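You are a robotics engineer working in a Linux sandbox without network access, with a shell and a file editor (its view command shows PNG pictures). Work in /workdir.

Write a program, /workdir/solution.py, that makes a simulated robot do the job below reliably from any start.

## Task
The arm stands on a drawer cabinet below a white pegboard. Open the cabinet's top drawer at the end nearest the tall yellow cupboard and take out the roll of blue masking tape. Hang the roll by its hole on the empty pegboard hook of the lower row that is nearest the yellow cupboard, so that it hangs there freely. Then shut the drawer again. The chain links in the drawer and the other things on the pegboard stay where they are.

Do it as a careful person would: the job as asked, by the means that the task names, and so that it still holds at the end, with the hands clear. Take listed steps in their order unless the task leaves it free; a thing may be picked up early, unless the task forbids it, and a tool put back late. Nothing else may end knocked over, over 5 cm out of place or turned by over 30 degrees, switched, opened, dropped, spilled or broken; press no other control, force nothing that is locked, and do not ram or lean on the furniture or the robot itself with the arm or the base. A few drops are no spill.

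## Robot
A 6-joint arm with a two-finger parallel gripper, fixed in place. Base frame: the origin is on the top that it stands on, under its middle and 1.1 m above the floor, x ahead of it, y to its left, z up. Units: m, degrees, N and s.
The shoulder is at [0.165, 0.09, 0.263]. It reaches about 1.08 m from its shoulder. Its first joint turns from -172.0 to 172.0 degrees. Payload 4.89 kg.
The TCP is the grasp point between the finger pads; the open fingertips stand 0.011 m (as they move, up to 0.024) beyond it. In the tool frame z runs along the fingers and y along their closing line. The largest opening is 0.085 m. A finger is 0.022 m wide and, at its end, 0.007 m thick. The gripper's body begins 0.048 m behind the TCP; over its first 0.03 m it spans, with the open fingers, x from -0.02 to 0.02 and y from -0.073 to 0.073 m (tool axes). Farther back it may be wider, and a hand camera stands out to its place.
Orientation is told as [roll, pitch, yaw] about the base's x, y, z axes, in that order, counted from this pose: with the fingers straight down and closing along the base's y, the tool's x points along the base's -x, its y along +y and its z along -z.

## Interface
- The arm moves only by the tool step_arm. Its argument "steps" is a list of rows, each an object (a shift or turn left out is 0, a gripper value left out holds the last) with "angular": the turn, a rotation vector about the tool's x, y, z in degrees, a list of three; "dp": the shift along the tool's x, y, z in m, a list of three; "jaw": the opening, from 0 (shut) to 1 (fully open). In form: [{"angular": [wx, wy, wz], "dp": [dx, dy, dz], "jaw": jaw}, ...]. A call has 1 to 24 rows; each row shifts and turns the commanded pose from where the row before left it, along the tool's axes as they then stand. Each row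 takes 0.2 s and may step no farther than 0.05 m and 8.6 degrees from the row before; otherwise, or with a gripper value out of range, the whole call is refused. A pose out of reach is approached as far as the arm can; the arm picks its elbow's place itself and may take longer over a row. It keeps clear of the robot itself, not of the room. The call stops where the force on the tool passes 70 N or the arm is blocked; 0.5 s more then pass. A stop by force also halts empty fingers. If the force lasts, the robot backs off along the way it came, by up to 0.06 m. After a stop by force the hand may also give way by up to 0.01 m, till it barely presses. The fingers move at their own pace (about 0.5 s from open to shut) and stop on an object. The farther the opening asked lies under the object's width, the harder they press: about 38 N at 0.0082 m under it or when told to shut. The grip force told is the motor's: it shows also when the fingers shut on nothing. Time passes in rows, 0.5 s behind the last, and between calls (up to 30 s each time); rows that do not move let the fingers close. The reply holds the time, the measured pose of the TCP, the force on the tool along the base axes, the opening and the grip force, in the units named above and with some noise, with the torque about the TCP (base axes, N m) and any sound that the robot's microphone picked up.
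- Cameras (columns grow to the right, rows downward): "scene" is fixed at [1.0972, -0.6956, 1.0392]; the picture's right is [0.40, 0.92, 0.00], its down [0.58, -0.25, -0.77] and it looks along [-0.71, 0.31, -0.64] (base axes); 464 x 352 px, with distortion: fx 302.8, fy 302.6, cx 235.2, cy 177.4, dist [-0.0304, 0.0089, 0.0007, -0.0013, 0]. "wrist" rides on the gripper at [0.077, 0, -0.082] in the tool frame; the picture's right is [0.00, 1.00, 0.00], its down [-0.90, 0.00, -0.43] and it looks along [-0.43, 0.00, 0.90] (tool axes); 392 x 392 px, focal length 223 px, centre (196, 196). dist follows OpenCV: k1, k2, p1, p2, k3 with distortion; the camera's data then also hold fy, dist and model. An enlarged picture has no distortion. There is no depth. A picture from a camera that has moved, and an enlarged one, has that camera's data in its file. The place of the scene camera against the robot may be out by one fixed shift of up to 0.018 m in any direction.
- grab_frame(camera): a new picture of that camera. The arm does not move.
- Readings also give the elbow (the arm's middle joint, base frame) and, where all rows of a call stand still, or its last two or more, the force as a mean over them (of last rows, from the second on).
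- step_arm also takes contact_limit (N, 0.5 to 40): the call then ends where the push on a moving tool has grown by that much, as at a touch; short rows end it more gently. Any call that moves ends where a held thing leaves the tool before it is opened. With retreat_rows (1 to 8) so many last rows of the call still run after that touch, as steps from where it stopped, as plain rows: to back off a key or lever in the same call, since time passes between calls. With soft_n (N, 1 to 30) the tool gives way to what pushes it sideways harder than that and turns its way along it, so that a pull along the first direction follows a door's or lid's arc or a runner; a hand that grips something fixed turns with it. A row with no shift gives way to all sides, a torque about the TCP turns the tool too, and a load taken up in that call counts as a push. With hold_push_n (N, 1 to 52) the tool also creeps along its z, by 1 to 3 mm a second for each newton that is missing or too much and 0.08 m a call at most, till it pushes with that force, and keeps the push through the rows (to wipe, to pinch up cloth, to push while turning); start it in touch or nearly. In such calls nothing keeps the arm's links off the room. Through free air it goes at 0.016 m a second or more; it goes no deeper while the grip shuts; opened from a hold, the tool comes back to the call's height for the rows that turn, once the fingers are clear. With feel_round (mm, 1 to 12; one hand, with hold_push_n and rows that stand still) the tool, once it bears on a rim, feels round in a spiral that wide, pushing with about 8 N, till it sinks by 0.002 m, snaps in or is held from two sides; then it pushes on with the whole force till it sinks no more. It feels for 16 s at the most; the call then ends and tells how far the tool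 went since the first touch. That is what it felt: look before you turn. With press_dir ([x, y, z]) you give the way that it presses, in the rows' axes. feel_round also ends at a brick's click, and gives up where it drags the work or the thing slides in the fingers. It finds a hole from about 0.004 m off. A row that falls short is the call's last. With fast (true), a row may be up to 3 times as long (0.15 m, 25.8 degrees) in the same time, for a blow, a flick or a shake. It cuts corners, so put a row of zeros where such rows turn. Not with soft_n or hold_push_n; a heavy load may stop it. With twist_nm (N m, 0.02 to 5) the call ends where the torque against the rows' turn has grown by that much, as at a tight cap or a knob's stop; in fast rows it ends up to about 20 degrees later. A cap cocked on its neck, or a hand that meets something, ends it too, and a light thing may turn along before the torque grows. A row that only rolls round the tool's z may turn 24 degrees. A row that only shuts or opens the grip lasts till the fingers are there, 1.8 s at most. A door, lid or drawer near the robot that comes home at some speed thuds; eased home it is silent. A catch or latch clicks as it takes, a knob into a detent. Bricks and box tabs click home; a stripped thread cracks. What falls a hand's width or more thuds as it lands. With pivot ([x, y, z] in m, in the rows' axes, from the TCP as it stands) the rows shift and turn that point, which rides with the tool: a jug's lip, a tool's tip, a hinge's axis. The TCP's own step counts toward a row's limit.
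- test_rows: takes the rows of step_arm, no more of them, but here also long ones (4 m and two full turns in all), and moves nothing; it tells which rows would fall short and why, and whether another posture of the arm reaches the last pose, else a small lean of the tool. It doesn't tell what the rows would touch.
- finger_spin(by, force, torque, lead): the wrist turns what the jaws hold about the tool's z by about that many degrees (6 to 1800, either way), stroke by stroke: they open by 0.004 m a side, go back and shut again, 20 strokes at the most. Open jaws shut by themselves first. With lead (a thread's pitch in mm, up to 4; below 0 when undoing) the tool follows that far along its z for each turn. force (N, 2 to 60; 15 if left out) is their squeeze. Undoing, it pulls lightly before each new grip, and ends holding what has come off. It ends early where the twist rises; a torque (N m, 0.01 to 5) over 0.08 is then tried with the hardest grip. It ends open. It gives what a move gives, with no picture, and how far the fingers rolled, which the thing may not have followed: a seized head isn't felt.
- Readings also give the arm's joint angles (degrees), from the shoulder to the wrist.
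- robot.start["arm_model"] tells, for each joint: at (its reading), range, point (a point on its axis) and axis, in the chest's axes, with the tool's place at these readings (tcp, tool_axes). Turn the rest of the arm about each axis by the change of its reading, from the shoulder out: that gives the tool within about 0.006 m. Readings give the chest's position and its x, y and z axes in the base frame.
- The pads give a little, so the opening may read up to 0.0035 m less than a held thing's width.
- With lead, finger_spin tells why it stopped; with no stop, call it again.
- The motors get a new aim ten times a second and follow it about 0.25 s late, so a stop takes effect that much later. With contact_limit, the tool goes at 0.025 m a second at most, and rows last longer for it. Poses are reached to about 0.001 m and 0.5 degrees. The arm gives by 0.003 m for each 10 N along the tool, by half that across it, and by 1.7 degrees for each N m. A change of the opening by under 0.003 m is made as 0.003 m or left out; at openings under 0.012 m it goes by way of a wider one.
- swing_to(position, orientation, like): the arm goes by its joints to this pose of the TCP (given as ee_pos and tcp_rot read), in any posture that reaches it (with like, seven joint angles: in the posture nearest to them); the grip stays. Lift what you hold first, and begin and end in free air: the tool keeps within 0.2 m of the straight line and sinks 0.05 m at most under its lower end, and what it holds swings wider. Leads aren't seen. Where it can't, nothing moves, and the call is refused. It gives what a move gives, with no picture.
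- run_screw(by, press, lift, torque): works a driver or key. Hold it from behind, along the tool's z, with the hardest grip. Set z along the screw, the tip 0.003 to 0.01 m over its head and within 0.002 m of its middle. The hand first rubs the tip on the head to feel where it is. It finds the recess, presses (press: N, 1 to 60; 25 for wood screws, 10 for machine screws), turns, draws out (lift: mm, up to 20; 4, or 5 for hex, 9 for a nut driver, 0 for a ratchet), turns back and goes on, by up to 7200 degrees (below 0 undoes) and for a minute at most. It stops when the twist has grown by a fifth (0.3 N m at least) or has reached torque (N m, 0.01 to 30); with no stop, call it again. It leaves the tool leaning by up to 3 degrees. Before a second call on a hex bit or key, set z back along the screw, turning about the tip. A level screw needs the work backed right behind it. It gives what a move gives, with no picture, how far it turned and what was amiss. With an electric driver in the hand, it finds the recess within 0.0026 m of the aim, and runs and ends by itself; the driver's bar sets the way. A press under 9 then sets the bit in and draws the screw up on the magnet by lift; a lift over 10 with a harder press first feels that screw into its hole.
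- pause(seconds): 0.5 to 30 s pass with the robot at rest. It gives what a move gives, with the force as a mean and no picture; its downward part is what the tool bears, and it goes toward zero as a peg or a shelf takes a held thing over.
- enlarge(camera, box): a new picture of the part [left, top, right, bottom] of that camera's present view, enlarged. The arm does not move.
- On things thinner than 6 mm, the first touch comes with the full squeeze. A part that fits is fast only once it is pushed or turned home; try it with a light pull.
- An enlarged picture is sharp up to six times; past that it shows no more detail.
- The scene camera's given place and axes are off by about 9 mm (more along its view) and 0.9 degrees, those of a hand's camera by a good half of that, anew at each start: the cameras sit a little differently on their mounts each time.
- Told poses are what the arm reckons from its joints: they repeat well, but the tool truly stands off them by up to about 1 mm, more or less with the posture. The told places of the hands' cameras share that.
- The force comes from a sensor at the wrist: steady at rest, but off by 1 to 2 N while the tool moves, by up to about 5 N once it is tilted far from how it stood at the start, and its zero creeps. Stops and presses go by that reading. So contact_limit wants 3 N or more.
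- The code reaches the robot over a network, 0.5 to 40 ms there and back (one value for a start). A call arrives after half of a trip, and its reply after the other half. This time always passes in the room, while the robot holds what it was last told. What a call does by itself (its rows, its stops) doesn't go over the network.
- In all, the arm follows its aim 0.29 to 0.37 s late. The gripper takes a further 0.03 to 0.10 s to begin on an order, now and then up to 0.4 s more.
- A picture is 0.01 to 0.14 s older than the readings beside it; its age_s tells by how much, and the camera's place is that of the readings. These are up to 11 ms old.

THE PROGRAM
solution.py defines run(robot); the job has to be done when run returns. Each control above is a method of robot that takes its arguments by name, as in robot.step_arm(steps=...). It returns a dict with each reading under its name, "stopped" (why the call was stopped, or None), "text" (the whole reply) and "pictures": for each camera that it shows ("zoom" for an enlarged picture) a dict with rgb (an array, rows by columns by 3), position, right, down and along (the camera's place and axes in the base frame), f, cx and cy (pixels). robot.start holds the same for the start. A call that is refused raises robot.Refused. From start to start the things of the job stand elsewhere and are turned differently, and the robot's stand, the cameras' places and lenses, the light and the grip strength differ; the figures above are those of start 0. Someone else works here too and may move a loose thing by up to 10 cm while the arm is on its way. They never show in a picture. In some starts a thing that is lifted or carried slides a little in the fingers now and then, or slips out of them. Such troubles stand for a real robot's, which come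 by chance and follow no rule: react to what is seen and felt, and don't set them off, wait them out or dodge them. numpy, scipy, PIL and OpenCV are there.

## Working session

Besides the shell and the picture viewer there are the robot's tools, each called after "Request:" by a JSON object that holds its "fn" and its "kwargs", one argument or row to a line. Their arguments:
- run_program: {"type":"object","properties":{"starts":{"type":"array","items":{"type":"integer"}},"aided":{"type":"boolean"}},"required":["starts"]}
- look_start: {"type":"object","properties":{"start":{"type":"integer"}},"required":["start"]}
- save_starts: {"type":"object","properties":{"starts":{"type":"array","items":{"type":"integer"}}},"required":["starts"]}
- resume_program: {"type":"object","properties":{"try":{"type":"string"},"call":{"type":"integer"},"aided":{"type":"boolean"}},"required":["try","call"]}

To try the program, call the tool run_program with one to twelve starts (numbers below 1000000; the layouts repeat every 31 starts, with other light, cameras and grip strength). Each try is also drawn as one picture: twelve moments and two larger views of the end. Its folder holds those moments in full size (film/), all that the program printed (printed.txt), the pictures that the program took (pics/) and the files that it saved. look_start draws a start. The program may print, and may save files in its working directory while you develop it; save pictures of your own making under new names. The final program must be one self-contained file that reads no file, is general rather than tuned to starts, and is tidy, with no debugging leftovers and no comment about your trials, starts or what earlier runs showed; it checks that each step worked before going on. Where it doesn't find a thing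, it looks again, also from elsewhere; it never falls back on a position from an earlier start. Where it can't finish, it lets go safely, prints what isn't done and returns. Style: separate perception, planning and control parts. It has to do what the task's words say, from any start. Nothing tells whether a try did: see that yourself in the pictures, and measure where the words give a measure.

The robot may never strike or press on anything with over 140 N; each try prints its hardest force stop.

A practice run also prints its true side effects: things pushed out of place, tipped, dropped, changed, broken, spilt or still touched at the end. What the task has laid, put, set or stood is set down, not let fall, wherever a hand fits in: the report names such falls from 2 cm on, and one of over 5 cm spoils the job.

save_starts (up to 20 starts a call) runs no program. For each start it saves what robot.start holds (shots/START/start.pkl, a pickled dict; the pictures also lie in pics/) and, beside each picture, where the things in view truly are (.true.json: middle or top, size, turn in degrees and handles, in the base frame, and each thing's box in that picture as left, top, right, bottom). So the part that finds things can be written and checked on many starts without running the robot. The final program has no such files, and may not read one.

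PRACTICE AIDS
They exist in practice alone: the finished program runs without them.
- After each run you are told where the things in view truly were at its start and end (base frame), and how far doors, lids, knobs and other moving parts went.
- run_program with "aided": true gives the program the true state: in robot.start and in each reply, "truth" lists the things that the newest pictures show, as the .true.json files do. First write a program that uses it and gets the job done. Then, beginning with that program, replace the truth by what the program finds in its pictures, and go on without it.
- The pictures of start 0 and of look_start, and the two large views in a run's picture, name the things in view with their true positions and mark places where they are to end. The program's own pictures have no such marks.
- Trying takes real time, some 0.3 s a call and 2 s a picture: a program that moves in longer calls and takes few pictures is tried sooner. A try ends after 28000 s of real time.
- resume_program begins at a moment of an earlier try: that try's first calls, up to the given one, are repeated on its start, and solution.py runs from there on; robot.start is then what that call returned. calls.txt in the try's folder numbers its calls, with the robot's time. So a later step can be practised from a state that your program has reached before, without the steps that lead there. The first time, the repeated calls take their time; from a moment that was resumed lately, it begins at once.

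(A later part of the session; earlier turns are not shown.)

```bash
cd /workdir && cat dev/p2.py
```

```text
# ---------------------------------------------------------------------------------------------
# Planning
# ---------------------------------------------------------------------------------------------

@dataclass
class Scene:
    """What has been found so far."""
    cabinet: Cabinet = None
    hook: Hook = None
    handle: np.ndarray = None   # the middle of the bar while the drawer is shut
    travel: float = 0.0         # how far the drawer is open
    held: Roll = None           # the roll in the fingers, in the tool's axes


class Kinematics:
    """The six turning joints of the arm, from the model that the robot tells."""

    JOINTS = [0, 1, 3, 4, 5, 6]

    def __init__(self, start):
        model, chest = start["arm_model"], np.array(start["chest position"])
        self.told_at, self.limits, points, axes = (
            np.array(model[key], float)[self.JOINTS] for key in ("at", "range", "point", "axis"))
        self.points, self.axes = chest + points, unit(axes)
        self.tcp = chest + model["tcp"]
        self.tool_axes = Rotation.from_matrix(np.transpose(model["tool_axes"])).as_matrix()

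    def forward(self, joints):
        """The TCP's pose, and a point on each joint's axis."""
        turns = Rotation.from_rotvec(self.axes * (joints - self.told_at)[:, None], degrees=True)
        shift, rotation, points = np.zeros(3), np.eye(3), []
        for point, turned in zip(self.points, turns.as_matrix()):
            points.append(shift + rotation @ point)
            shift, rotation = shift + rotation @ (point - turned @ point), rotation @ turned
        return (shift + rotation @ self.tcp, rotation @ self.tool_axes), np.array(points)

    def inverse(self, pose):
        """Joint angles for a pose, with the elbow up; None if it is out of reach."""
        position, (x, _, z) = pose[0], pose[1].T
        limbs = np.diff(self.points[1:4], axis=0)
        upper, fore = np.linalg.norm(np.cross(limbs, self.axes[1]), axis=1)
        aside = (self.points[4] - self.points[0]) @ self.axes[1]
        across, hand = np.abs(self.axes[4:] @ (self.tcp - self.points[4]))
        wrist = position - hand * z - self.points[0]
        if np.hypot(*wrist[:2]) <= abs(aside):
            return None
        base = np.arctan2(wrist[1], wrist[0]) - np.arcsin(aside / np.hypot(*wrist[:2]))
        ahead = np.array([np.cos(base), np.sin(base), 0])
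        pitch = np.arctan2(-z @ ahead, -z[2])
        link = np.cos(pitch) * ahead - np.sin(pitch) * UP
        reach, height = np.array([ahead, UP]) @ (wrist - across * link)
        cosine = (reach ** 2 + height ** 2 - upper ** 2 - fore ** 2) / (2 * upper * fore)
        if abs(cosine) > 1:
            return None
        elbow = np.arccos(cosine)
        shoulder = (np.arctan2(reach, height)
                    - np.arctan2(fore * np.sin(elbow), upper + fore * cosine))
        joints = np.degrees([base, shoulder, elbow, shoulder + elbow - pitch,
                             np.arccos(np.clip(z @ np.cross(UP, ahead), -1, 1)),
                             np.arctan2(x @ np.cross(link, z), -x @ link)])
        return self.limits[:, 0] + (joints - self.limits[:, 0]) % 360


def hand_spheres(opening, held):
    """Centres and radii of spheres round the hand, its camera and its load, in the tool's axes."""
    spheres = [(0, 0, -0.10, 0.045), (0, 0, -0.14, 0.045), (0.077, 0, -0.092, 0.034)]
    for side in (-1, 1):
        spheres += [(0, side * (opening / 2 + 0.004), fingertip_reach(opening) - 0.01, 0.013),
                    (0, side * (opening / 2 + 0.008), -0.02, 0.018),
                    (0, side * 0.045, -0.062, 0.028)]
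    if held:
        spheres += [(*(held.middle + held.core * spoke), 0.02) for spoke in spokes(held.axis, 12)]
    spheres = np.array(spheres)
    return spheres[:, :3], spheres[:, 3]


def wall_grasp(roll, inward):
    """The pose on a roll's face, astride its wall, in which the tool's y points to the middle."""
    rotation = frame(-roll.axis, np.cross(roll.axis, inward))
    return roll.face - rotation[:, 1] * (roll.hole + roll.outer) / 2, rotation


class Planner:
    """Chooses poses and paths that the arm can take and that keep it off the room."""

    def __init__(self, start, scene):
        self.kinematics, self.scene = Kinematics(start), scene
        position, rotation = pose_of(start)
        camera = View(start["pictures"]["wrist"], (position, rotation), start["grip_width"])
        self.eye, self.eye_axes = rotation.T @ (camera.eye - position), rotation.T @ camera.axes

    def obstacles(self, at_hook):
        """Boxes by their lowest and highest corner, in the cabinet's axes."""
        scene, far = self.scene, 9.0
        end, front, back = scene.cabinet.end, scene.cabinet.front, scene.cabinet.back
        low, load = (-far, -far, -far), back + BOARD_LOAD_DEPTH
        boxes = [(low, (end, front, 0)), (low, (end, front + 0.05, -DRAWER_DEPTH - 0.03)),
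                 (low, (far, back, far)), ((end + 0.1, -far, -far), (far, far, far))]
        if at_hook:
            along, _, up = scene.cabinet.local(scene.hook.root)
            boxes += [((-far, -far, 0.3), (along - 0.09, load, far)),
                      ((-far, -far, up + 0.12), (far, load, far))]
        else:
            boxes += [((-far, -far, 0.3), (far, load, far))]
        if scene.travel > 0.05:
            side, face = 2 * scene.handle @ scene.cabinet.along - end, front + scene.travel
            boxes += [((side, face - 0.025, -far), (end, face, -0.02)),
                      ((side, front, -far), (side + 0.025, face, -0.02)),
                      ((end - 0.025, front, -far), (end, face, -0.02))]
        return np.array(boxes)

    def clearance(self, joints, opening, at_hook=False):
        """The least gap between the arm and the room, or between the hand and the forearm."""
        (position, rotation), points = self.kinematics.forward(joints)
        hand, hand_radii = hand_spheres(opening, None if at_hook else self.scene.held)
        hand = position + hand @ rotation.T
        forearm = np.linspace(points[2], points[3], 14)
        wrist = [points[3], points[4], points[5] - 0.1 * rotation[:, 2]]
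        own = np.linalg.norm(hand[:, None] - forearm, axis=2).min(1) - hand_radii - 0.03
        if at_hook:
            hand, hand_radii = hand[hand_radii > 0.02], hand_radii[hand_radii > 0.02]
        centres = self.scene.cabinet.local(np.vstack([hand, forearm, wrist]))[:, None]
        radii = np.r_[hand_radii, 0.075, np.full(13, 0.045), np.full(3, 0.06)]
        low, high = np.swapaxes(self.obstacles(at_hook), 0, 1)
        room = np.linalg.norm(centres - np.clip(centres, low, high), axis=2).min(1) - radii
        return min(own.min(), room.min())

    def choose(self, what, options, opening, at_hook=False, like=None):
        """Of (cost, pose) options the cheapest, counting strained joints and small gaps too.

        at_hook lets the fingers and the roll up to the hook; like asks for a similar posture.
        """
        low, high = self.kinematics.limits.T
        best, chosen = np.inf, None
        for cost, pose in sorted(options, key=lambda option: option[0]):
            joints = self.kinematics.inverse(pose) if cost < best else None
            if joints is None or (like is not None and np.abs(joints - like).max() > 60):
                continue
            slack = min(np.min(joints - low), np.min(high - joints), joints[2] - 15)
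            gap = self.clearance(joints, opening, at_hook)
            cost += max(0, 16 - slack) / 3 + max(0, 0.025 - gap) / 0.01
            if slack > 8 and gap > 0.003 and cost < best:
                best, chosen = cost, pose
        if chosen is None:
            raise Failure(f"the arm has no free pose to {what}")
        DEBUG['log']('choose', what, round(best, 2), self.kinematics.inverse(chosen).round(), round(self.clearance(self.kinematics.inverse(chosen), opening, at_hook), 3))  # DEV
        return chosen

    def resting_pose(self):
        cabinet = self.scene.cabinet
        position = cabinet.point(cabinet.end - 0.3, cabinet.front - 0.05, 0.3)
        return position, frame(-UP, -cabinet.along)

    def routes(self, joints, pose, opening):
        """Free paths of the joints to a pose, as lists of poses: direct, or by one or two stops."""
        goal = self.kinematics.inverse(pose)
        if goal is None:
            return
        needed = min(0.02, self.clearance(joints, opening), self.clearance(goal, opening)) - 0.003
        stops = [*self.stops_near(joints), self.kinematics.inverse(self.resting_pose()),
                 *self.stops_near(goal)]
        stops = [stop for stop in stops
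                 if stop is not None and (stop < self.kinematics.limits[:, 1] - 4).all()]
        routes = [np.array([joints, *by, goal])
                  for count in range(3) for by in combinations(stops, count)]
        for route in sorted(routes, key=lambda r: np.linalg.norm(np.diff(r, axis=0), axis=1).sum()):
            legs = list(zip(route, route[1:]))
            if all(self.clearance(between, opening) > needed
                   for leg in legs for between in np.linspace(*leg, 25)):
                if len(legs) > 1: DEBUG['log']('route', route.round())  # DEV
                yield [step for leg in legs for step in self.leg_poses(*leg)][:-1] + [pose]

    def stops_near(self, joints):
        """Postures with the hand higher, farther out, or less folded back toward the forearm."""
        position, rotation = self.kinematics.forward(joints)[0]
        stops = [self.kinematics.inverse((position + 0.1 * way, rotation))
                 for way in (UP, self.scene.cabinet.out)]
        if joints[4] > EASY_WRIST_FOLD:
            stops.append(np.r_[joints[:4], EASY_WRIST_FOLD, joints[5]])
        return stops

    def leg_poses(self, start, end):
        """Poses at even steps of the joints, each within one row's reach of the last."""
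        steps = int(np.abs(end - start).max() / 8) + 1
        while True:
            poses = [self.kinematics.forward(joints)[0]
                     for joints in np.linspace(start, end, steps + 1)]
            if all(rows_needed(a, b, 0.9 * FREE_STEP) == 1 for a, b in zip(poses, poses[1:])):
                return poses[1:]
            steps += 1

    def viewpoint(self, eye, target, up):
        """A pose that puts the camera at an eye point, as upright as the arm allows."""
        along = unit(target - eye)
        options = []
        for roll, nearer in product(range(-90, 91, 15), (0, 0.03, -0.03, 0.06, -0.06)):
            right = turn(along, roll) @ np.cross(along, up)
            rotation = Rotation.from_matrix(frame(along, right) @ self.eye_axes.T).as_matrix()
            options.append((abs(roll) / 30 + abs(nearer) / 0.03,
                            (eye + nearer * along - rotation @ self.eye, rotation)))
        return self.choose("look from", options, FULL_OPENING)

    def handle_grasp(self):
        """The pose from which the fingers go onto the bar, slanting past the worktop's edge."""
        cabinet = self.scene.cabinet
        bar = self.scene.handle + self.scene.travel * cabinet.out
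        options = []
        for slant in (30, 25, 35):
            way = turn(np.cross(UP, cabinet.out), slant) @ -UP
            pose = bar - STANDOFF * way, frame(way, -cabinet.along)
            options.append((abs(slant - 30) / 5, pose))
        return self.choose("take the handle", options, HANDLE_OPENING)

    def roll_grasp(self, roll, view):
        """A pose with the roll's wall between the pads, where the outer finger has most room."""
        clutter = clutter_map(view)
        opening = roll.wall + ROLL_PLAY
        x, y = np.mgrid[-0.03:0.03:13j, 0:0.03:7j].reshape(2, -1)
        weight = np.exp(-(x / 0.018) ** 2 - ((y - 0.01) / 0.015) ** 2)
        footprint = np.column_stack([x, -roll.wall / 2 - 0.004 - y, np.full(len(x), roll.width)])
        options = []
        for inward in spokes(roll.axis, 24):
            position, rotation = wall_grasp(roll, inward)
            taken = view.sample(clutter, position + footprint @ rotation.T)
            crowding = np.average(taken, weights=weight)
            cost = 12 * crowding + 0.3 * (1 - inward @ self.scene.cabinet.out) + inward[2]
            options.append((cost, (position, rotation)))
        return self.choose("grasp the roll", options, opening)

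    def lifting_path(self, pose):
        """Poses that take the held roll up, and first out from under the worktop if it is there."""
        (position, rotation), cabinet = pose, self.scene.cabinet
        roll = self.scene.held.placed(position, rotation)
        _, out, up = cabinet.local(roll.middle)
        overhang = cabinet.front + roll.outer + 0.02 - out
        height = max(0.1 - position[2], 0.05)
        shifts = [(0, height)]
        if up < 0 < overhang:
            shifts = [(0, 0.02), (overhang, 0.02), (overhang, height)]
        return [(position + cabinet.point(0, *shift), rotation) for shift in shifts]

    def seat(self, roll):
        """The middle of the roll as it hangs on the prongs, clear of their plate and their tips."""
        hook = self.scene.hook
        radius = roll.hole - HOOK_WIRE_RADIUS
        wire = hook.root + 0.62 * (hook.bend - hook.root)
        return wire - UP * np.sqrt(radius ** 2 - hook.half_gap ** 2)

    def threading_options(self, standoff, leans):
        """(cost, pose) options that hold the roll from below, its hole in line with the hook."""
        held, hook, out = self.scene.held, self.scene.hook, self.scene.cabinet.out
        middle = self.seat(held) + standoff * out
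        middle[2] = (hook.bend[2] + hook.tip[2]) / 2
        for axis, spin in product(leaning(out, leans), range(-60, 61, 15)):
            axes = frame(axis, turn(axis, spin) @ -UP)
            rotation = axes @ frame(held.axis, -held.middle).T
            cost = (degrees_between(axis, out) / 4) ** 2 + abs(spin) / 45
            yield cost, (middle + 0.005 * axes[:, 0] - rotation @ held.middle, rotation)

    def threading_poses(self):
        """A pose with the roll in front of the hook, and a like one with it round the hook."""
        opening = self.scene.held.wall
        threaded = self.choose("hang the roll", self.threading_options(0, (3, 6, 9)), opening,
                               at_hook=True)
        options = [((np.linalg.norm(turn_between(threaded[1], pose[1])) / 8) ** 2, pose) for _, pose
                   in self.threading_options(BOARD_LOAD_DEPTH + 0.02, (4, 8, 12, 16, 20))]
        posture = self.kinematics.inverse(threaded)
        return self.choose("reach the hook", options, opening, like=posture), threaded

    def laying_pose(self, height):
        """A pose that holds the roll flat over the free part of the worktop."""
        held, cabinet = self.scene.held, self.scene.cabinet
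        middle = cabinet.point(cabinet.end - 0.26, cabinet.front - 0.14, height + held.width / 2)
        options = []
        for outward in spokes(UP, 12):
            rotation = frame(UP, outward) @ frame(held.axis, -held.middle).T
            options.append((outward @ cabinet.out, (middle - rotation @ held.middle, rotation)))
        return self.choose("lay the roll down", options, held.wall)
```

```bash
cd /workdir && cat dev/p3.py
```

```text
# ---------------------------------------------------------------------------------------------
# Control
# ---------------------------------------------------------------------------------------------

class Arm:
    """The robot's calls, with its latest readings."""

    def __init__(self, robot):
        self.robot = robot
        self.mount = None
        self.gripped = None     # the width of what the fingers are shut on
        self._read(robot.start)

    def _read(self, reply):
        self.position, self.rotation = self.pose = pose_of(reply)
        self.joints = np.array(reply["joint angles"])[Kinematics.JOINTS]
        self.force = np.array(reply["contact_force"])
        self.opening = reply["grip_width"]

    def _send(self, rows, **options):
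        """Run rows and tell whether a touch ended them."""
        for first in range(0, len(rows), MAX_ROWS):
            reply = self.robot.step_arm(steps=rows[first:first + MAX_ROWS], **options)
            self._read(reply)
            DEBUG['log']('  call', reply['time_s'], len(rows[first:first + 24]), options, self.position @ DEBUG['B'], 'F', (self.force @ DEBUG['B']).round(1), 'w', self.opening, reply['grasp_force'], reply['stopped'], [l for l in reply['text'].split('\n') if 'sound' in l or 'short' in l])  # DEV
            if self.gripped and self.opening < self.gripped / 2:
                self.gripped = None
                raise Slipped("the fingers lost their hold")
            if "out of reach" in reply["text"]:
                raise Failure("the arm fell short of its goal")
            if reply["stopped"]:
                if "contact_limit" not in options:
                    raise Failure(f"the arm was stopped: {reply['stopped']}")
                return True
        return False

    def _rows(self, poses, step):
        rows = []
        for start, end in zip([self.pose, *poses], poses):
            count = rows_needed(start, end, step)
            shift, angle = (end[0] - start[0]) / count, turn_between(start[1], end[1]) / count
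            for done in range(count):
                axes = start[1] @ Rotation.from_rotvec(done * angle, degrees=True).as_matrix()
                rows.append({"dp": (shift @ axes).tolist(), "angular": angle.tolist()})
        return rows

    def can_follow(self, poses):
        """Whether the robot finds a path in reach and clear of itself."""
        samples = poses[::-1][::1 + len(poses) // MAX_ROWS][::-1]
        return "fall short" not in self.robot.test_rows(steps=self._rows(samples, np.inf))["text"]

    def follow(self, poses, step=FREE_STEP, **options):
        """Go through poses in straight lines and tell whether a touch ended the move."""
        return self._send(self._rows(poses, step), **options)

    def arrive(self, poses):
        """Go through poses in free air and settle on the last."""
        self.follow(poses)
        for _ in range(2):
            if rows_needed(self.pose, poses[-1], FREE_STEP) > 1:
                break
            self.follow(poses[-1:])
            if rows_needed(self.pose, poses[-1], 0.005) == 1:
                return
        raise Failure("the arm fell short of its goal")

    def shift(self, offset, step=0.015, **options):
        return self.follow([(self.position + offset, self.rotation)], step, **options)

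    def feel(self, offset, force=4, step=0.003):
        """Shift gently until a touch, and tell whether there was one."""
        return self.shift(offset, step, contact_limit=force)

    def back_off(self, distance):
        self.shift(-distance * self.rotation[:, 2])

    def open(self, opening=FULL_OPENING):
        self.gripped = None
        if abs(self.opening - opening) > 0.002:
            self._send([{"jaw": opening / FULL_OPENING}])

    def grip(self, width, **options):
        """Shut the fingers and tell whether they hold something about that wide."""
        self._send([{"jaw": 0.0}, {}, {}], **options)
        self.gripped = self.opening if abs(self.opening - width) < 0.4 * width else None
        return self.gripped is not None

    def picture(self, half_angle=None):
        """The hand camera's view; with half_angle (a tangent), its middle enlarged."""
        if half_angle is None:
            picture = self.robot.grab_frame(camera="wrist")["pictures"]["wrist"]
        else:
            whole = self.robot.start["pictures"]["wrist"]
            box = [round(whole[centre] + side * half_angle * whole["f"])
                   for side in (-1, 1) for centre in ("cx", "cy")]
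            picture = self.robot.enlarge(camera="wrist", box=box)["pictures"]["zoom"]
        DEBUG['save'](picture, self.pose, self.opening, self.mount)  # DEV
        return View(picture, self.pose, self.opening, self.mount)


class Job:
    """The steps of the job. Each checks its own result and raises Failure if it has none."""

    def __init__(self, robot):
        self.arm = Arm(robot)
        self.scene = Scene()
        self.planner = Planner(robot.start, self.scene)
        self.roll = Roll(np.zeros(3), UP)
        self.roll_sized = False

    def go(self, pose):
        """Take the shortest free route to a pose that the robot accepts."""
        for route in self.planner.routes(self.arm.joints, pose, self.arm.opening):
            if self.arm.can_follow(route):
                self.arm.arrive(route)
                return
            DEBUG['log']('REJECTED')  # DEV
        raise Failure("the arm has no free path")

    def look(self, target, offset, up, half_width=None):
        """A view of a target from an offset; offset and up are in the cabinet's axes."""
        cabinet = self.scene.cabinet
        self.go(self.planner.viewpoint(target + cabinet.point(*offset), target, cabinet.point(*up)))
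        self.arm.open()
        return self.arm.picture(half_width and half_width / np.linalg.norm(offset))

    # -- The cabinet and the pegboard

    def survey(self):
        """Find the cabinet, draw the hand away from the pegboard, and measure both."""
        cabinet = self.scene.cabinet = self.first_sight()
        behind = cabinet.front - 0.12 - self.arm.position @ cabinet.out
        DEBUG['cab'](cabinet)  # DEV
        if behind > 0:
            self.arm.shift(behind * cabinet.out, 0.025)
        self.measure_worktop()
        self.scene.hook = self.locate_hook()

    def first_sight(self):
        """The worktop roughly: from where the hand is, turning it on the spot if need be."""
        views = []
        position, rotation = self.arm.pose
        for angle in (0, -45, 45, 90):
            if angle:
                self.arm.follow([(position, turn(UP, angle) @ rotation)], 0.02, contact_limit=5)
            views.append(self.arm.picture())
            bearing = cupboard_bearing(views)
            cabinet = bearing is not None and find_cabinet(views, bearing)
            if cabinet:
                return cabinet
        raise Failure("the cabinet's end by the yellow cupboard was not found")

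    def measure_worktop(self):
        """See the worktop from several sides, to calibrate the camera and to measure its edges."""
        sights = [((0, 0.22, 0.5), (0, -1, 0)), ((0, 0.02, 0.42), (-1, 0, 0)),
                  ((0, 0.15, 0.28), (0, 1, 0)), ((-0.08, 0.05, 0.42), (1, 0.3, 0)),
                  ((0.1, 0.1, 0.3), (1, 1, 0)), ((-0.1, 0.1, 0.35), (-1, 1, 0))]
        scene, views = self.scene, []
        for offset, up in sights:
            middle = scene.cabinet.point(scene.cabinet.end - 0.25, scene.cabinet.front - 0.2, 0)
            views.append(self.look(middle, offset, up))
            if len(views) >= 4:
                self.arm.mount = calibrate_mount(views, scene.cabinet)
            measured = find_cabinet([view.remounted(self.arm.mount) for view in views],
                                    scene.cabinet.along, whole=len(views) >= 4)
            scene.cabinet = measured or scene.cabinet
            DEBUG['cab'](measured)  # DEV
            if measured and self.arm.mount is not None:
                DEBUG['log']('mount', self.arm.mount[:3] * 1000, np.degrees(self.arm.mount[3:]))  # DEV
                return
        if not measured:
            raise Failure("the worktop's edges were not found")

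    def locate_hook(self):
        """Pick the hook out in wide views of the board, then measure it in enlarged ones."""
        cabinet = self.scene.cabinet
        sideways = (1, 0, 0)
        for inset, height, distance in ((0.25, 0.6, 0.34), (0.2, 0.65, 0.28), (0.3, 0.5, 0.36),
                                        (0.35, 0.7, 0.36)):
            middle = cabinet.point(cabinet.end - inset, cabinet.back, height)
            views = [self.look(middle, (along, distance, up), sideways)
                     for along, up in ((-0.1, 0.2), (-0.03, 0.06))]
            board = find_board(views, cabinet)
            DEBUG['log']('board', board)  # DEV
            if board is None:
                continue
            cabinet.back = board
            foot = find_empty_hook(views, cabinet)
            DEBUG['log']('foot', None if foot is None else foot @ DEBUG['B'])  # DEV
            if foot is None:
                continue
            views = [self.look(foot + 0.03 * cabinet.out, offset, sideways, 0.06) for offset in
                     ((0, 0.23, 0.02), (-inset / 2, 0.23, 0), (-0.04, 0.22, height - 0.4))]
            hook = fit_hook(views, cabinet, foot)
            DEBUG['log']('hook', hook and [v @ DEBUG['B'] for v in (hook.root, hook.bend, hook.tip)], DEBUG['best'], np.array(DEBUG['overlap']))  # DEV
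            if hook:
                return hook
        raise Failure("no empty hook was found in the pegboard's lower row")

    # -- The drawer

    def locate_handle(self, travels):
        """The middle of the bar, sought with the drawer open by about each of the travels."""
        sights = [(-0.1, 0.2, 0.15), (-0.1, 0.1, 0.22), (-0.07, 0.19, 0.22), (-0.07, 0.22, 0.12)]
        cabinet = self.scene.cabinet
        for travel in travels:
            if travel:
                _, out, up = cabinet.local(self.scene.handle)
                outs = out + np.arange(max(travel - 0.05, -0.01), travel + 0.05, 0.002)
                ups = up + np.arange(-0.008, 0.008, 0.002)
            else:
                outs = cabinet.front + np.arange(0.015, 0.07, 0.002)
                ups = np.arange(0.01 - DRAWER_DEPTH, -0.03, 0.002)
            middle = cabinet.point(cabinet.end - 0.26, outs.mean(), -DRAWER_DEPTH / 2)
            views = []
            for offset in sights:
                views.append(self.look(middle, offset, (-1, 0, 0)))
                bar = find_handle(views[-2:], cabinet, outs, ups) if len(views) > 1 else None
                if len(views) > 1: DEBUG['log']('handle', None if bar is None else bar @ DEBUG['B'], DEBUG.get('hl'), DEBUG.get('hr'))  # DEV
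                if bar is not None:
                    return bar
        raise Failure("the drawer's handle was not found")

    def take_handle(self):
        """Put the fingers on the bar and tell whether they hold it."""
        arm = self.arm
        arm.open(HANDLE_OPENING)
        self.go(self.planner.handle_grasp())
        blocked = arm.feel(STANDOFF * arm.rotation[:, 2], force=6, step=0.005)
        return not blocked and arm.grip(2 * HANDLE_RADIUS, soft_n=4)

    def slide_to(self, travel, step, **options):
        """Move the held drawer along its runners."""
        arm, scene = self.arm, self.scene
        before = arm.position
        try:
            arm.shift((travel - scene.travel) * scene.cabinet.out, step, **options)
        finally:
            scene.travel += (arm.position - before) @ scene.cabinet.out
        DEBUG['log']('travel', scene.travel)  # DEV

    def work_drawer(self, stroke):
        """Take the handle, make a stroke and let go, until the stroke has worked."""
        scene = self.scene
        for _ in range(3):
            before = scene.travel
            try:
                done = self.take_handle() and stroke()
            except Slipped:
                done = False
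            self.arm.open(HANDLE_OPENING)
            self.arm.back_off(STANDOFF)
            if done:
                return
            places = 1 + round(abs(scene.travel - before) / 0.06)
            bar = self.locate_handle(np.linspace(scene.travel, before, places))
            scene.travel = (bar - scene.handle) @ scene.cabinet.out
            scene.travel *= scene.travel > 0.01
            scene.handle = bar - scene.travel * scene.cabinet.out
        raise Failure("the drawer did not move all the way")

    def open_drawer(self):
        """Pull the drawer out by more than half of the cabinet's depth."""
        scene = self.scene
        scene.handle = self.locate_handle([0])
        wanted = 0.6 * (scene.cabinet.front - scene.cabinet.back)

        def pull():
            if not scene.travel:
                scene.handle = self.arm.position
                self.slide_to(0.04, 0.004)
            self.slide_to(wanted, 0.005, soft_n=5, contact_limit=25)
            return scene.travel > 0.8 * wanted

        self.work_drawer(pull)

    def shut_drawer(self):
        """Ease the drawer back to where it was, until its stop is felt, and clear the hand."""
        arm, scene = self.arm, self.scene

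        def push():
            scene.travel = (arm.position - scene.handle) @ scene.cabinet.out
            if scene.travel > 0.04:
                self.slide_to(0.04, 0.005, soft_n=5, contact_limit=25)
            for beyond in (0.002, 0.005, 0.009):
                if scene.travel > 0.05:
                    break
                self.slide_to(-beyond, 0.002, contact_limit=35)
                if scene.travel < 0.0015 and arm.force @ scene.cabinet.out > 5:
                    return True
            return False

        self.work_drawer(push)
        self.go(self.planner.resting_pose())

    # -- The roll

    def locate_roll(self):
        """The roll and a view of it, in the open drawer or else on the worktop."""
        cabinet = self.scene.cabinet
        along, front = self.scene.handle @ cabinet.along, cabinet.front
        drawer = (2 * along - cabinet.end, front - 0.05, front + self.scene.travel, -DRAWER_DEPTH)
        worktop = (FOOT_RADIUS, cabinet.back, front, 0)
        for offset, (side, rear, fore, floor) in product(
                ((0, 0.06, 0.45), (-0.1, 0.12, 0.38), (0.08, 0.0, 0.36)), (drawer, worktop)):
            target = cabinet.point(along, 0.3 * rear + 0.7 * fore, floor)
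            view = self.look(target, offset, (0, -1, 0))
            middles = cabinet.point(*np.meshgrid(np.arange(side, cabinet.end, 0.006),
                                                 np.arange(rear, fore, 0.006), floor + 0.02))
            roll = find_roll(view, self.roll, middles.reshape(-1, 3), leaning(UP, (30, 60, 90)))
            DEBUG['roll']('overview', roll)  # DEV
            if roll:
                return roll, view
        raise Failure("the roll was not found in the drawer or on the worktop")

    def see_roll(self, expected, spread, leans):
        """The roll in a new picture, at most spread from where it is expected; and that view."""
        view = self.arm.picture()
        return find_roll_near(view, expected, spread, leans), view

    def hover_over_roll(self):
        """Line the open fingers up with the roll's wall, following it if it is moved."""
        roll, view = self.locate_roll()
        self.arm.open(roll.wall + ROLL_PLAY)
        for _ in range(4):
            position, rotation = self.planner.roll_grasp(roll, view)
            self.go((position - STANDOFF * rotation[:, 2], rotation))
            seen, near_view = self.see_roll(roll, 0.12, (20,))
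            DEBUG['roll']('near', seen)  # DEV
            if not seen:
                return None
            shown = view.project(np.array([seen.face, roll.face])) / view.scale(roll.face)
            if np.linalg.norm(shown[0] - shown[1]) < 0.004:
                self.roll = fit_roll([view, near_view], seen, sizes=not self.roll_sized) or seen
                self.roll_sized = True
                DEBUG['roll']('both', self.roll)  # DEV
                return wall_grasp(self.roll, rotation[:, 1])
            roll, view = seen, near_view
        return None

    def pick_roll(self):
        """Take the roll by its wall, as deep as the floor under it allows, and lift it clear."""
        arm = self.arm
        grasp = self.hover_over_roll()
        if not grasp:
            raise Failure("the roll was lost from sight")
        (position, rotation), roll = grasp, self.roll
        way, reach = rotation[:, 2], fingertip_reach(arm.opening)
        arm.arrive([(position - (reach + 0.025) * way, rotation)])
        arm.feel((0.025 + roll.width + 0.003) * way)
        depth = (arm.position - position) @ way + reach
        DEBUG['log']('depth', depth)  # DEV
        if depth > 0.6 * roll.width:
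            arm.back_off(fingertip_reach(roll.wall) - reach + 0.002)
            seen, _ = self.see_roll(roll, 0.02, ())
            DEBUG['roll']('between', seen)  # DEV
            if seen and np.linalg.norm(seen.face - roll.face) < 0.008 and arm.grip(roll.wall):
                self.scene.held = seen.seen_from(*arm.pose)
                arm.follow(self.planner.lifting_path(arm.pose), 0.0125)
                return
        arm.open(roll.wall + ROLL_PLAY)
        arm.back_off(STANDOFF)
        raise Failure("the fingers did not get round the roll's wall")

    def measure_held(self):
        """See how the roll sits in the fingers now; gives the roll in the base frame."""
        for _ in range(2):
            roll, _ = self.see_roll(self.scene.held.placed(*self.arm.pose), 0.04, (15, 30))
            DEBUG['roll']('held', roll)  # DEV
            if roll:
                self.scene.held = roll.seen_from(*self.arm.pose)
                DEBUG['log']('   in hand', self.scene.held.face, self.scene.held.axis)  # DEV
                return roll
        raise Failure("the roll was not made out in the fingers")

    def hang_roll(self):
        """Pass the held roll over the hook, lower it until the hook bears it, and let go."""
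        arm, planner, out = self.arm, self.planner, self.scene.cabinet.out
        self.measure_held()
        for _ in range(3):
            planned = self.scene.held
            ready, threaded = planner.threading_poses()
            self.go(ready)
            self.measure_held()
            if self.scene.held.is_like(planned):
                break
        try:
            if arm.follow([threaded], 0.005, contact_limit=4):
                raise Failure("the roll met something on its way over the hook")
            roll = self.measure_held()
            rest = planner.seat(roll) + roll.hole * UP - roll.top_of_hole
            if degrees_between(roll.axis, out) > 15 or arm.feel(rest * (1, 1, 0)):
                raise Failure("the roll does not stand square on the hook")
            height = arm.position[2] + rest[2]  # DEV
            borne = arm.feel((rest[2] - 0.008) * UP, force=3, step=0.002)
            DEBUG['log']('borne', borne, rest, arm.position[2] - height)  # DEV
            if not (borne and self.is_on_hook(self.measure_held())):
                raise Failure("the roll did not come to rest on the hook")
            self.release_roll(0.7 * ROLL_PLAY)
        finally:
            self.leave_hook(threaded, ready)

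    def leave_hook(self, threaded, ready):
        """Draw the hand back from the board, first lifting the roll if it is still held."""
        arm = self.arm
        if arm.gripped:
            arm.feel((threaded[0][2] - arm.position[2]) * UP, force=8)
        arm.follow([(np.r_[ready[0][:2], arm.position[2]], ready[1])], 0.005, contact_limit=8)

    def release_roll(self, play):
        self.arm.open(self.arm.opening + play)
        self.scene.held = None

    def lay_roll_down(self):
        """Set the held roll down on the worktop."""
        self.go(self.planner.laying_pose(0.04))
        if not self.arm.feel(-0.06 * UP):
            raise Failure("the roll did not meet the worktop")
        self.release_roll(ROLL_PLAY)
        self.arm.back_off(STANDOFF)

    def is_on_hook(self, roll):
        """Whether a roll stands upright on the straight part of the prongs."""
        hook = self.scene.hook
        along, out, up = self.scene.cabinet.local(roll.middle - self.planner.seat(roll))
        return (abs(along) < 0.015 and abs(up) < 0.008
                and abs(out) < np.linalg.norm(hook.bend - hook.root) / 2
                and degrees_between(roll.axis, self.scene.cabinet.out) < 20)

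    def roll_hangs(self):
        """Whether the roll is seen hanging on the hook."""
        hanging = replace(self.roll, axis=self.scene.cabinet.out)
        hanging.face = self.planner.seat(hanging) + hanging.axis * hanging.width / 2
        for offset in ((-0.03, 0.23, 0.03), (-0.08, 0.22, 0.1)):
            view = self.look(hanging.face, offset, (1, 0, 0))
            roll = fit_roll([view], hanging) or fit_roll([view], hanging, sizes=True)
            DEBUG['roll']('hanging', roll)  # DEV
            if roll and self.is_on_hook(roll):
                return True
        return False

    def move_roll(self):
        """Get the roll from where it lies onto the hook, taking it up anew after a mishap."""
        for _ in range(6):
            try:
                if self.scene.held:
                    self.lay_roll_down()
                self.pick_roll()
                self.hang_roll()
            except Failure as mishap:
                print(f"Setback: {mishap}.")
                if not self.arm.gripped:
                    self.scene.held = None
            near_hook = np.linalg.norm(self.arm.position - self.scene.hook.tip) < 0.2
            if near_hook and not self.scene.held and self.roll_hangs():
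                return
        raise Failure("the roll is not on the hook")

    def let_go(self):
        """Leave the hand empty and clear of everything."""
        if self.scene.held:
            self.lay_roll_down()
        elif self.arm.gripped:
            self.arm.open(HANDLE_OPENING)
            self.arm.back_off(STANDOFF)
        if self.scene.cabinet:
            self.go(self.planner.resting_pose())


def run(robot):
    """Do the steps in their order; if one fails for any reason, let go and tell what is left."""
    job = Job(robot)
    steps = [("find the cabinet and the hook", job.survey), ("open the drawer", job.open_drawer),
             ("hang the roll on the hook", job.move_roll), ("shut the drawer", job.shut_drawer)]
    for done, (_, step) in enumerate(steps):
        try:
            step()
        except Exception as reason:
            print(f"Not done: {', '.join(name for name, _ in steps[done:])} ({reason}).")
            try:
                job.let_go()
            except (Failure, robot.Refused) as hindrance:
                print(f"The hand could not get clear ({hindrance}).")
            return
    print("The roll hangs on the hook and the drawer is shut.")
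```

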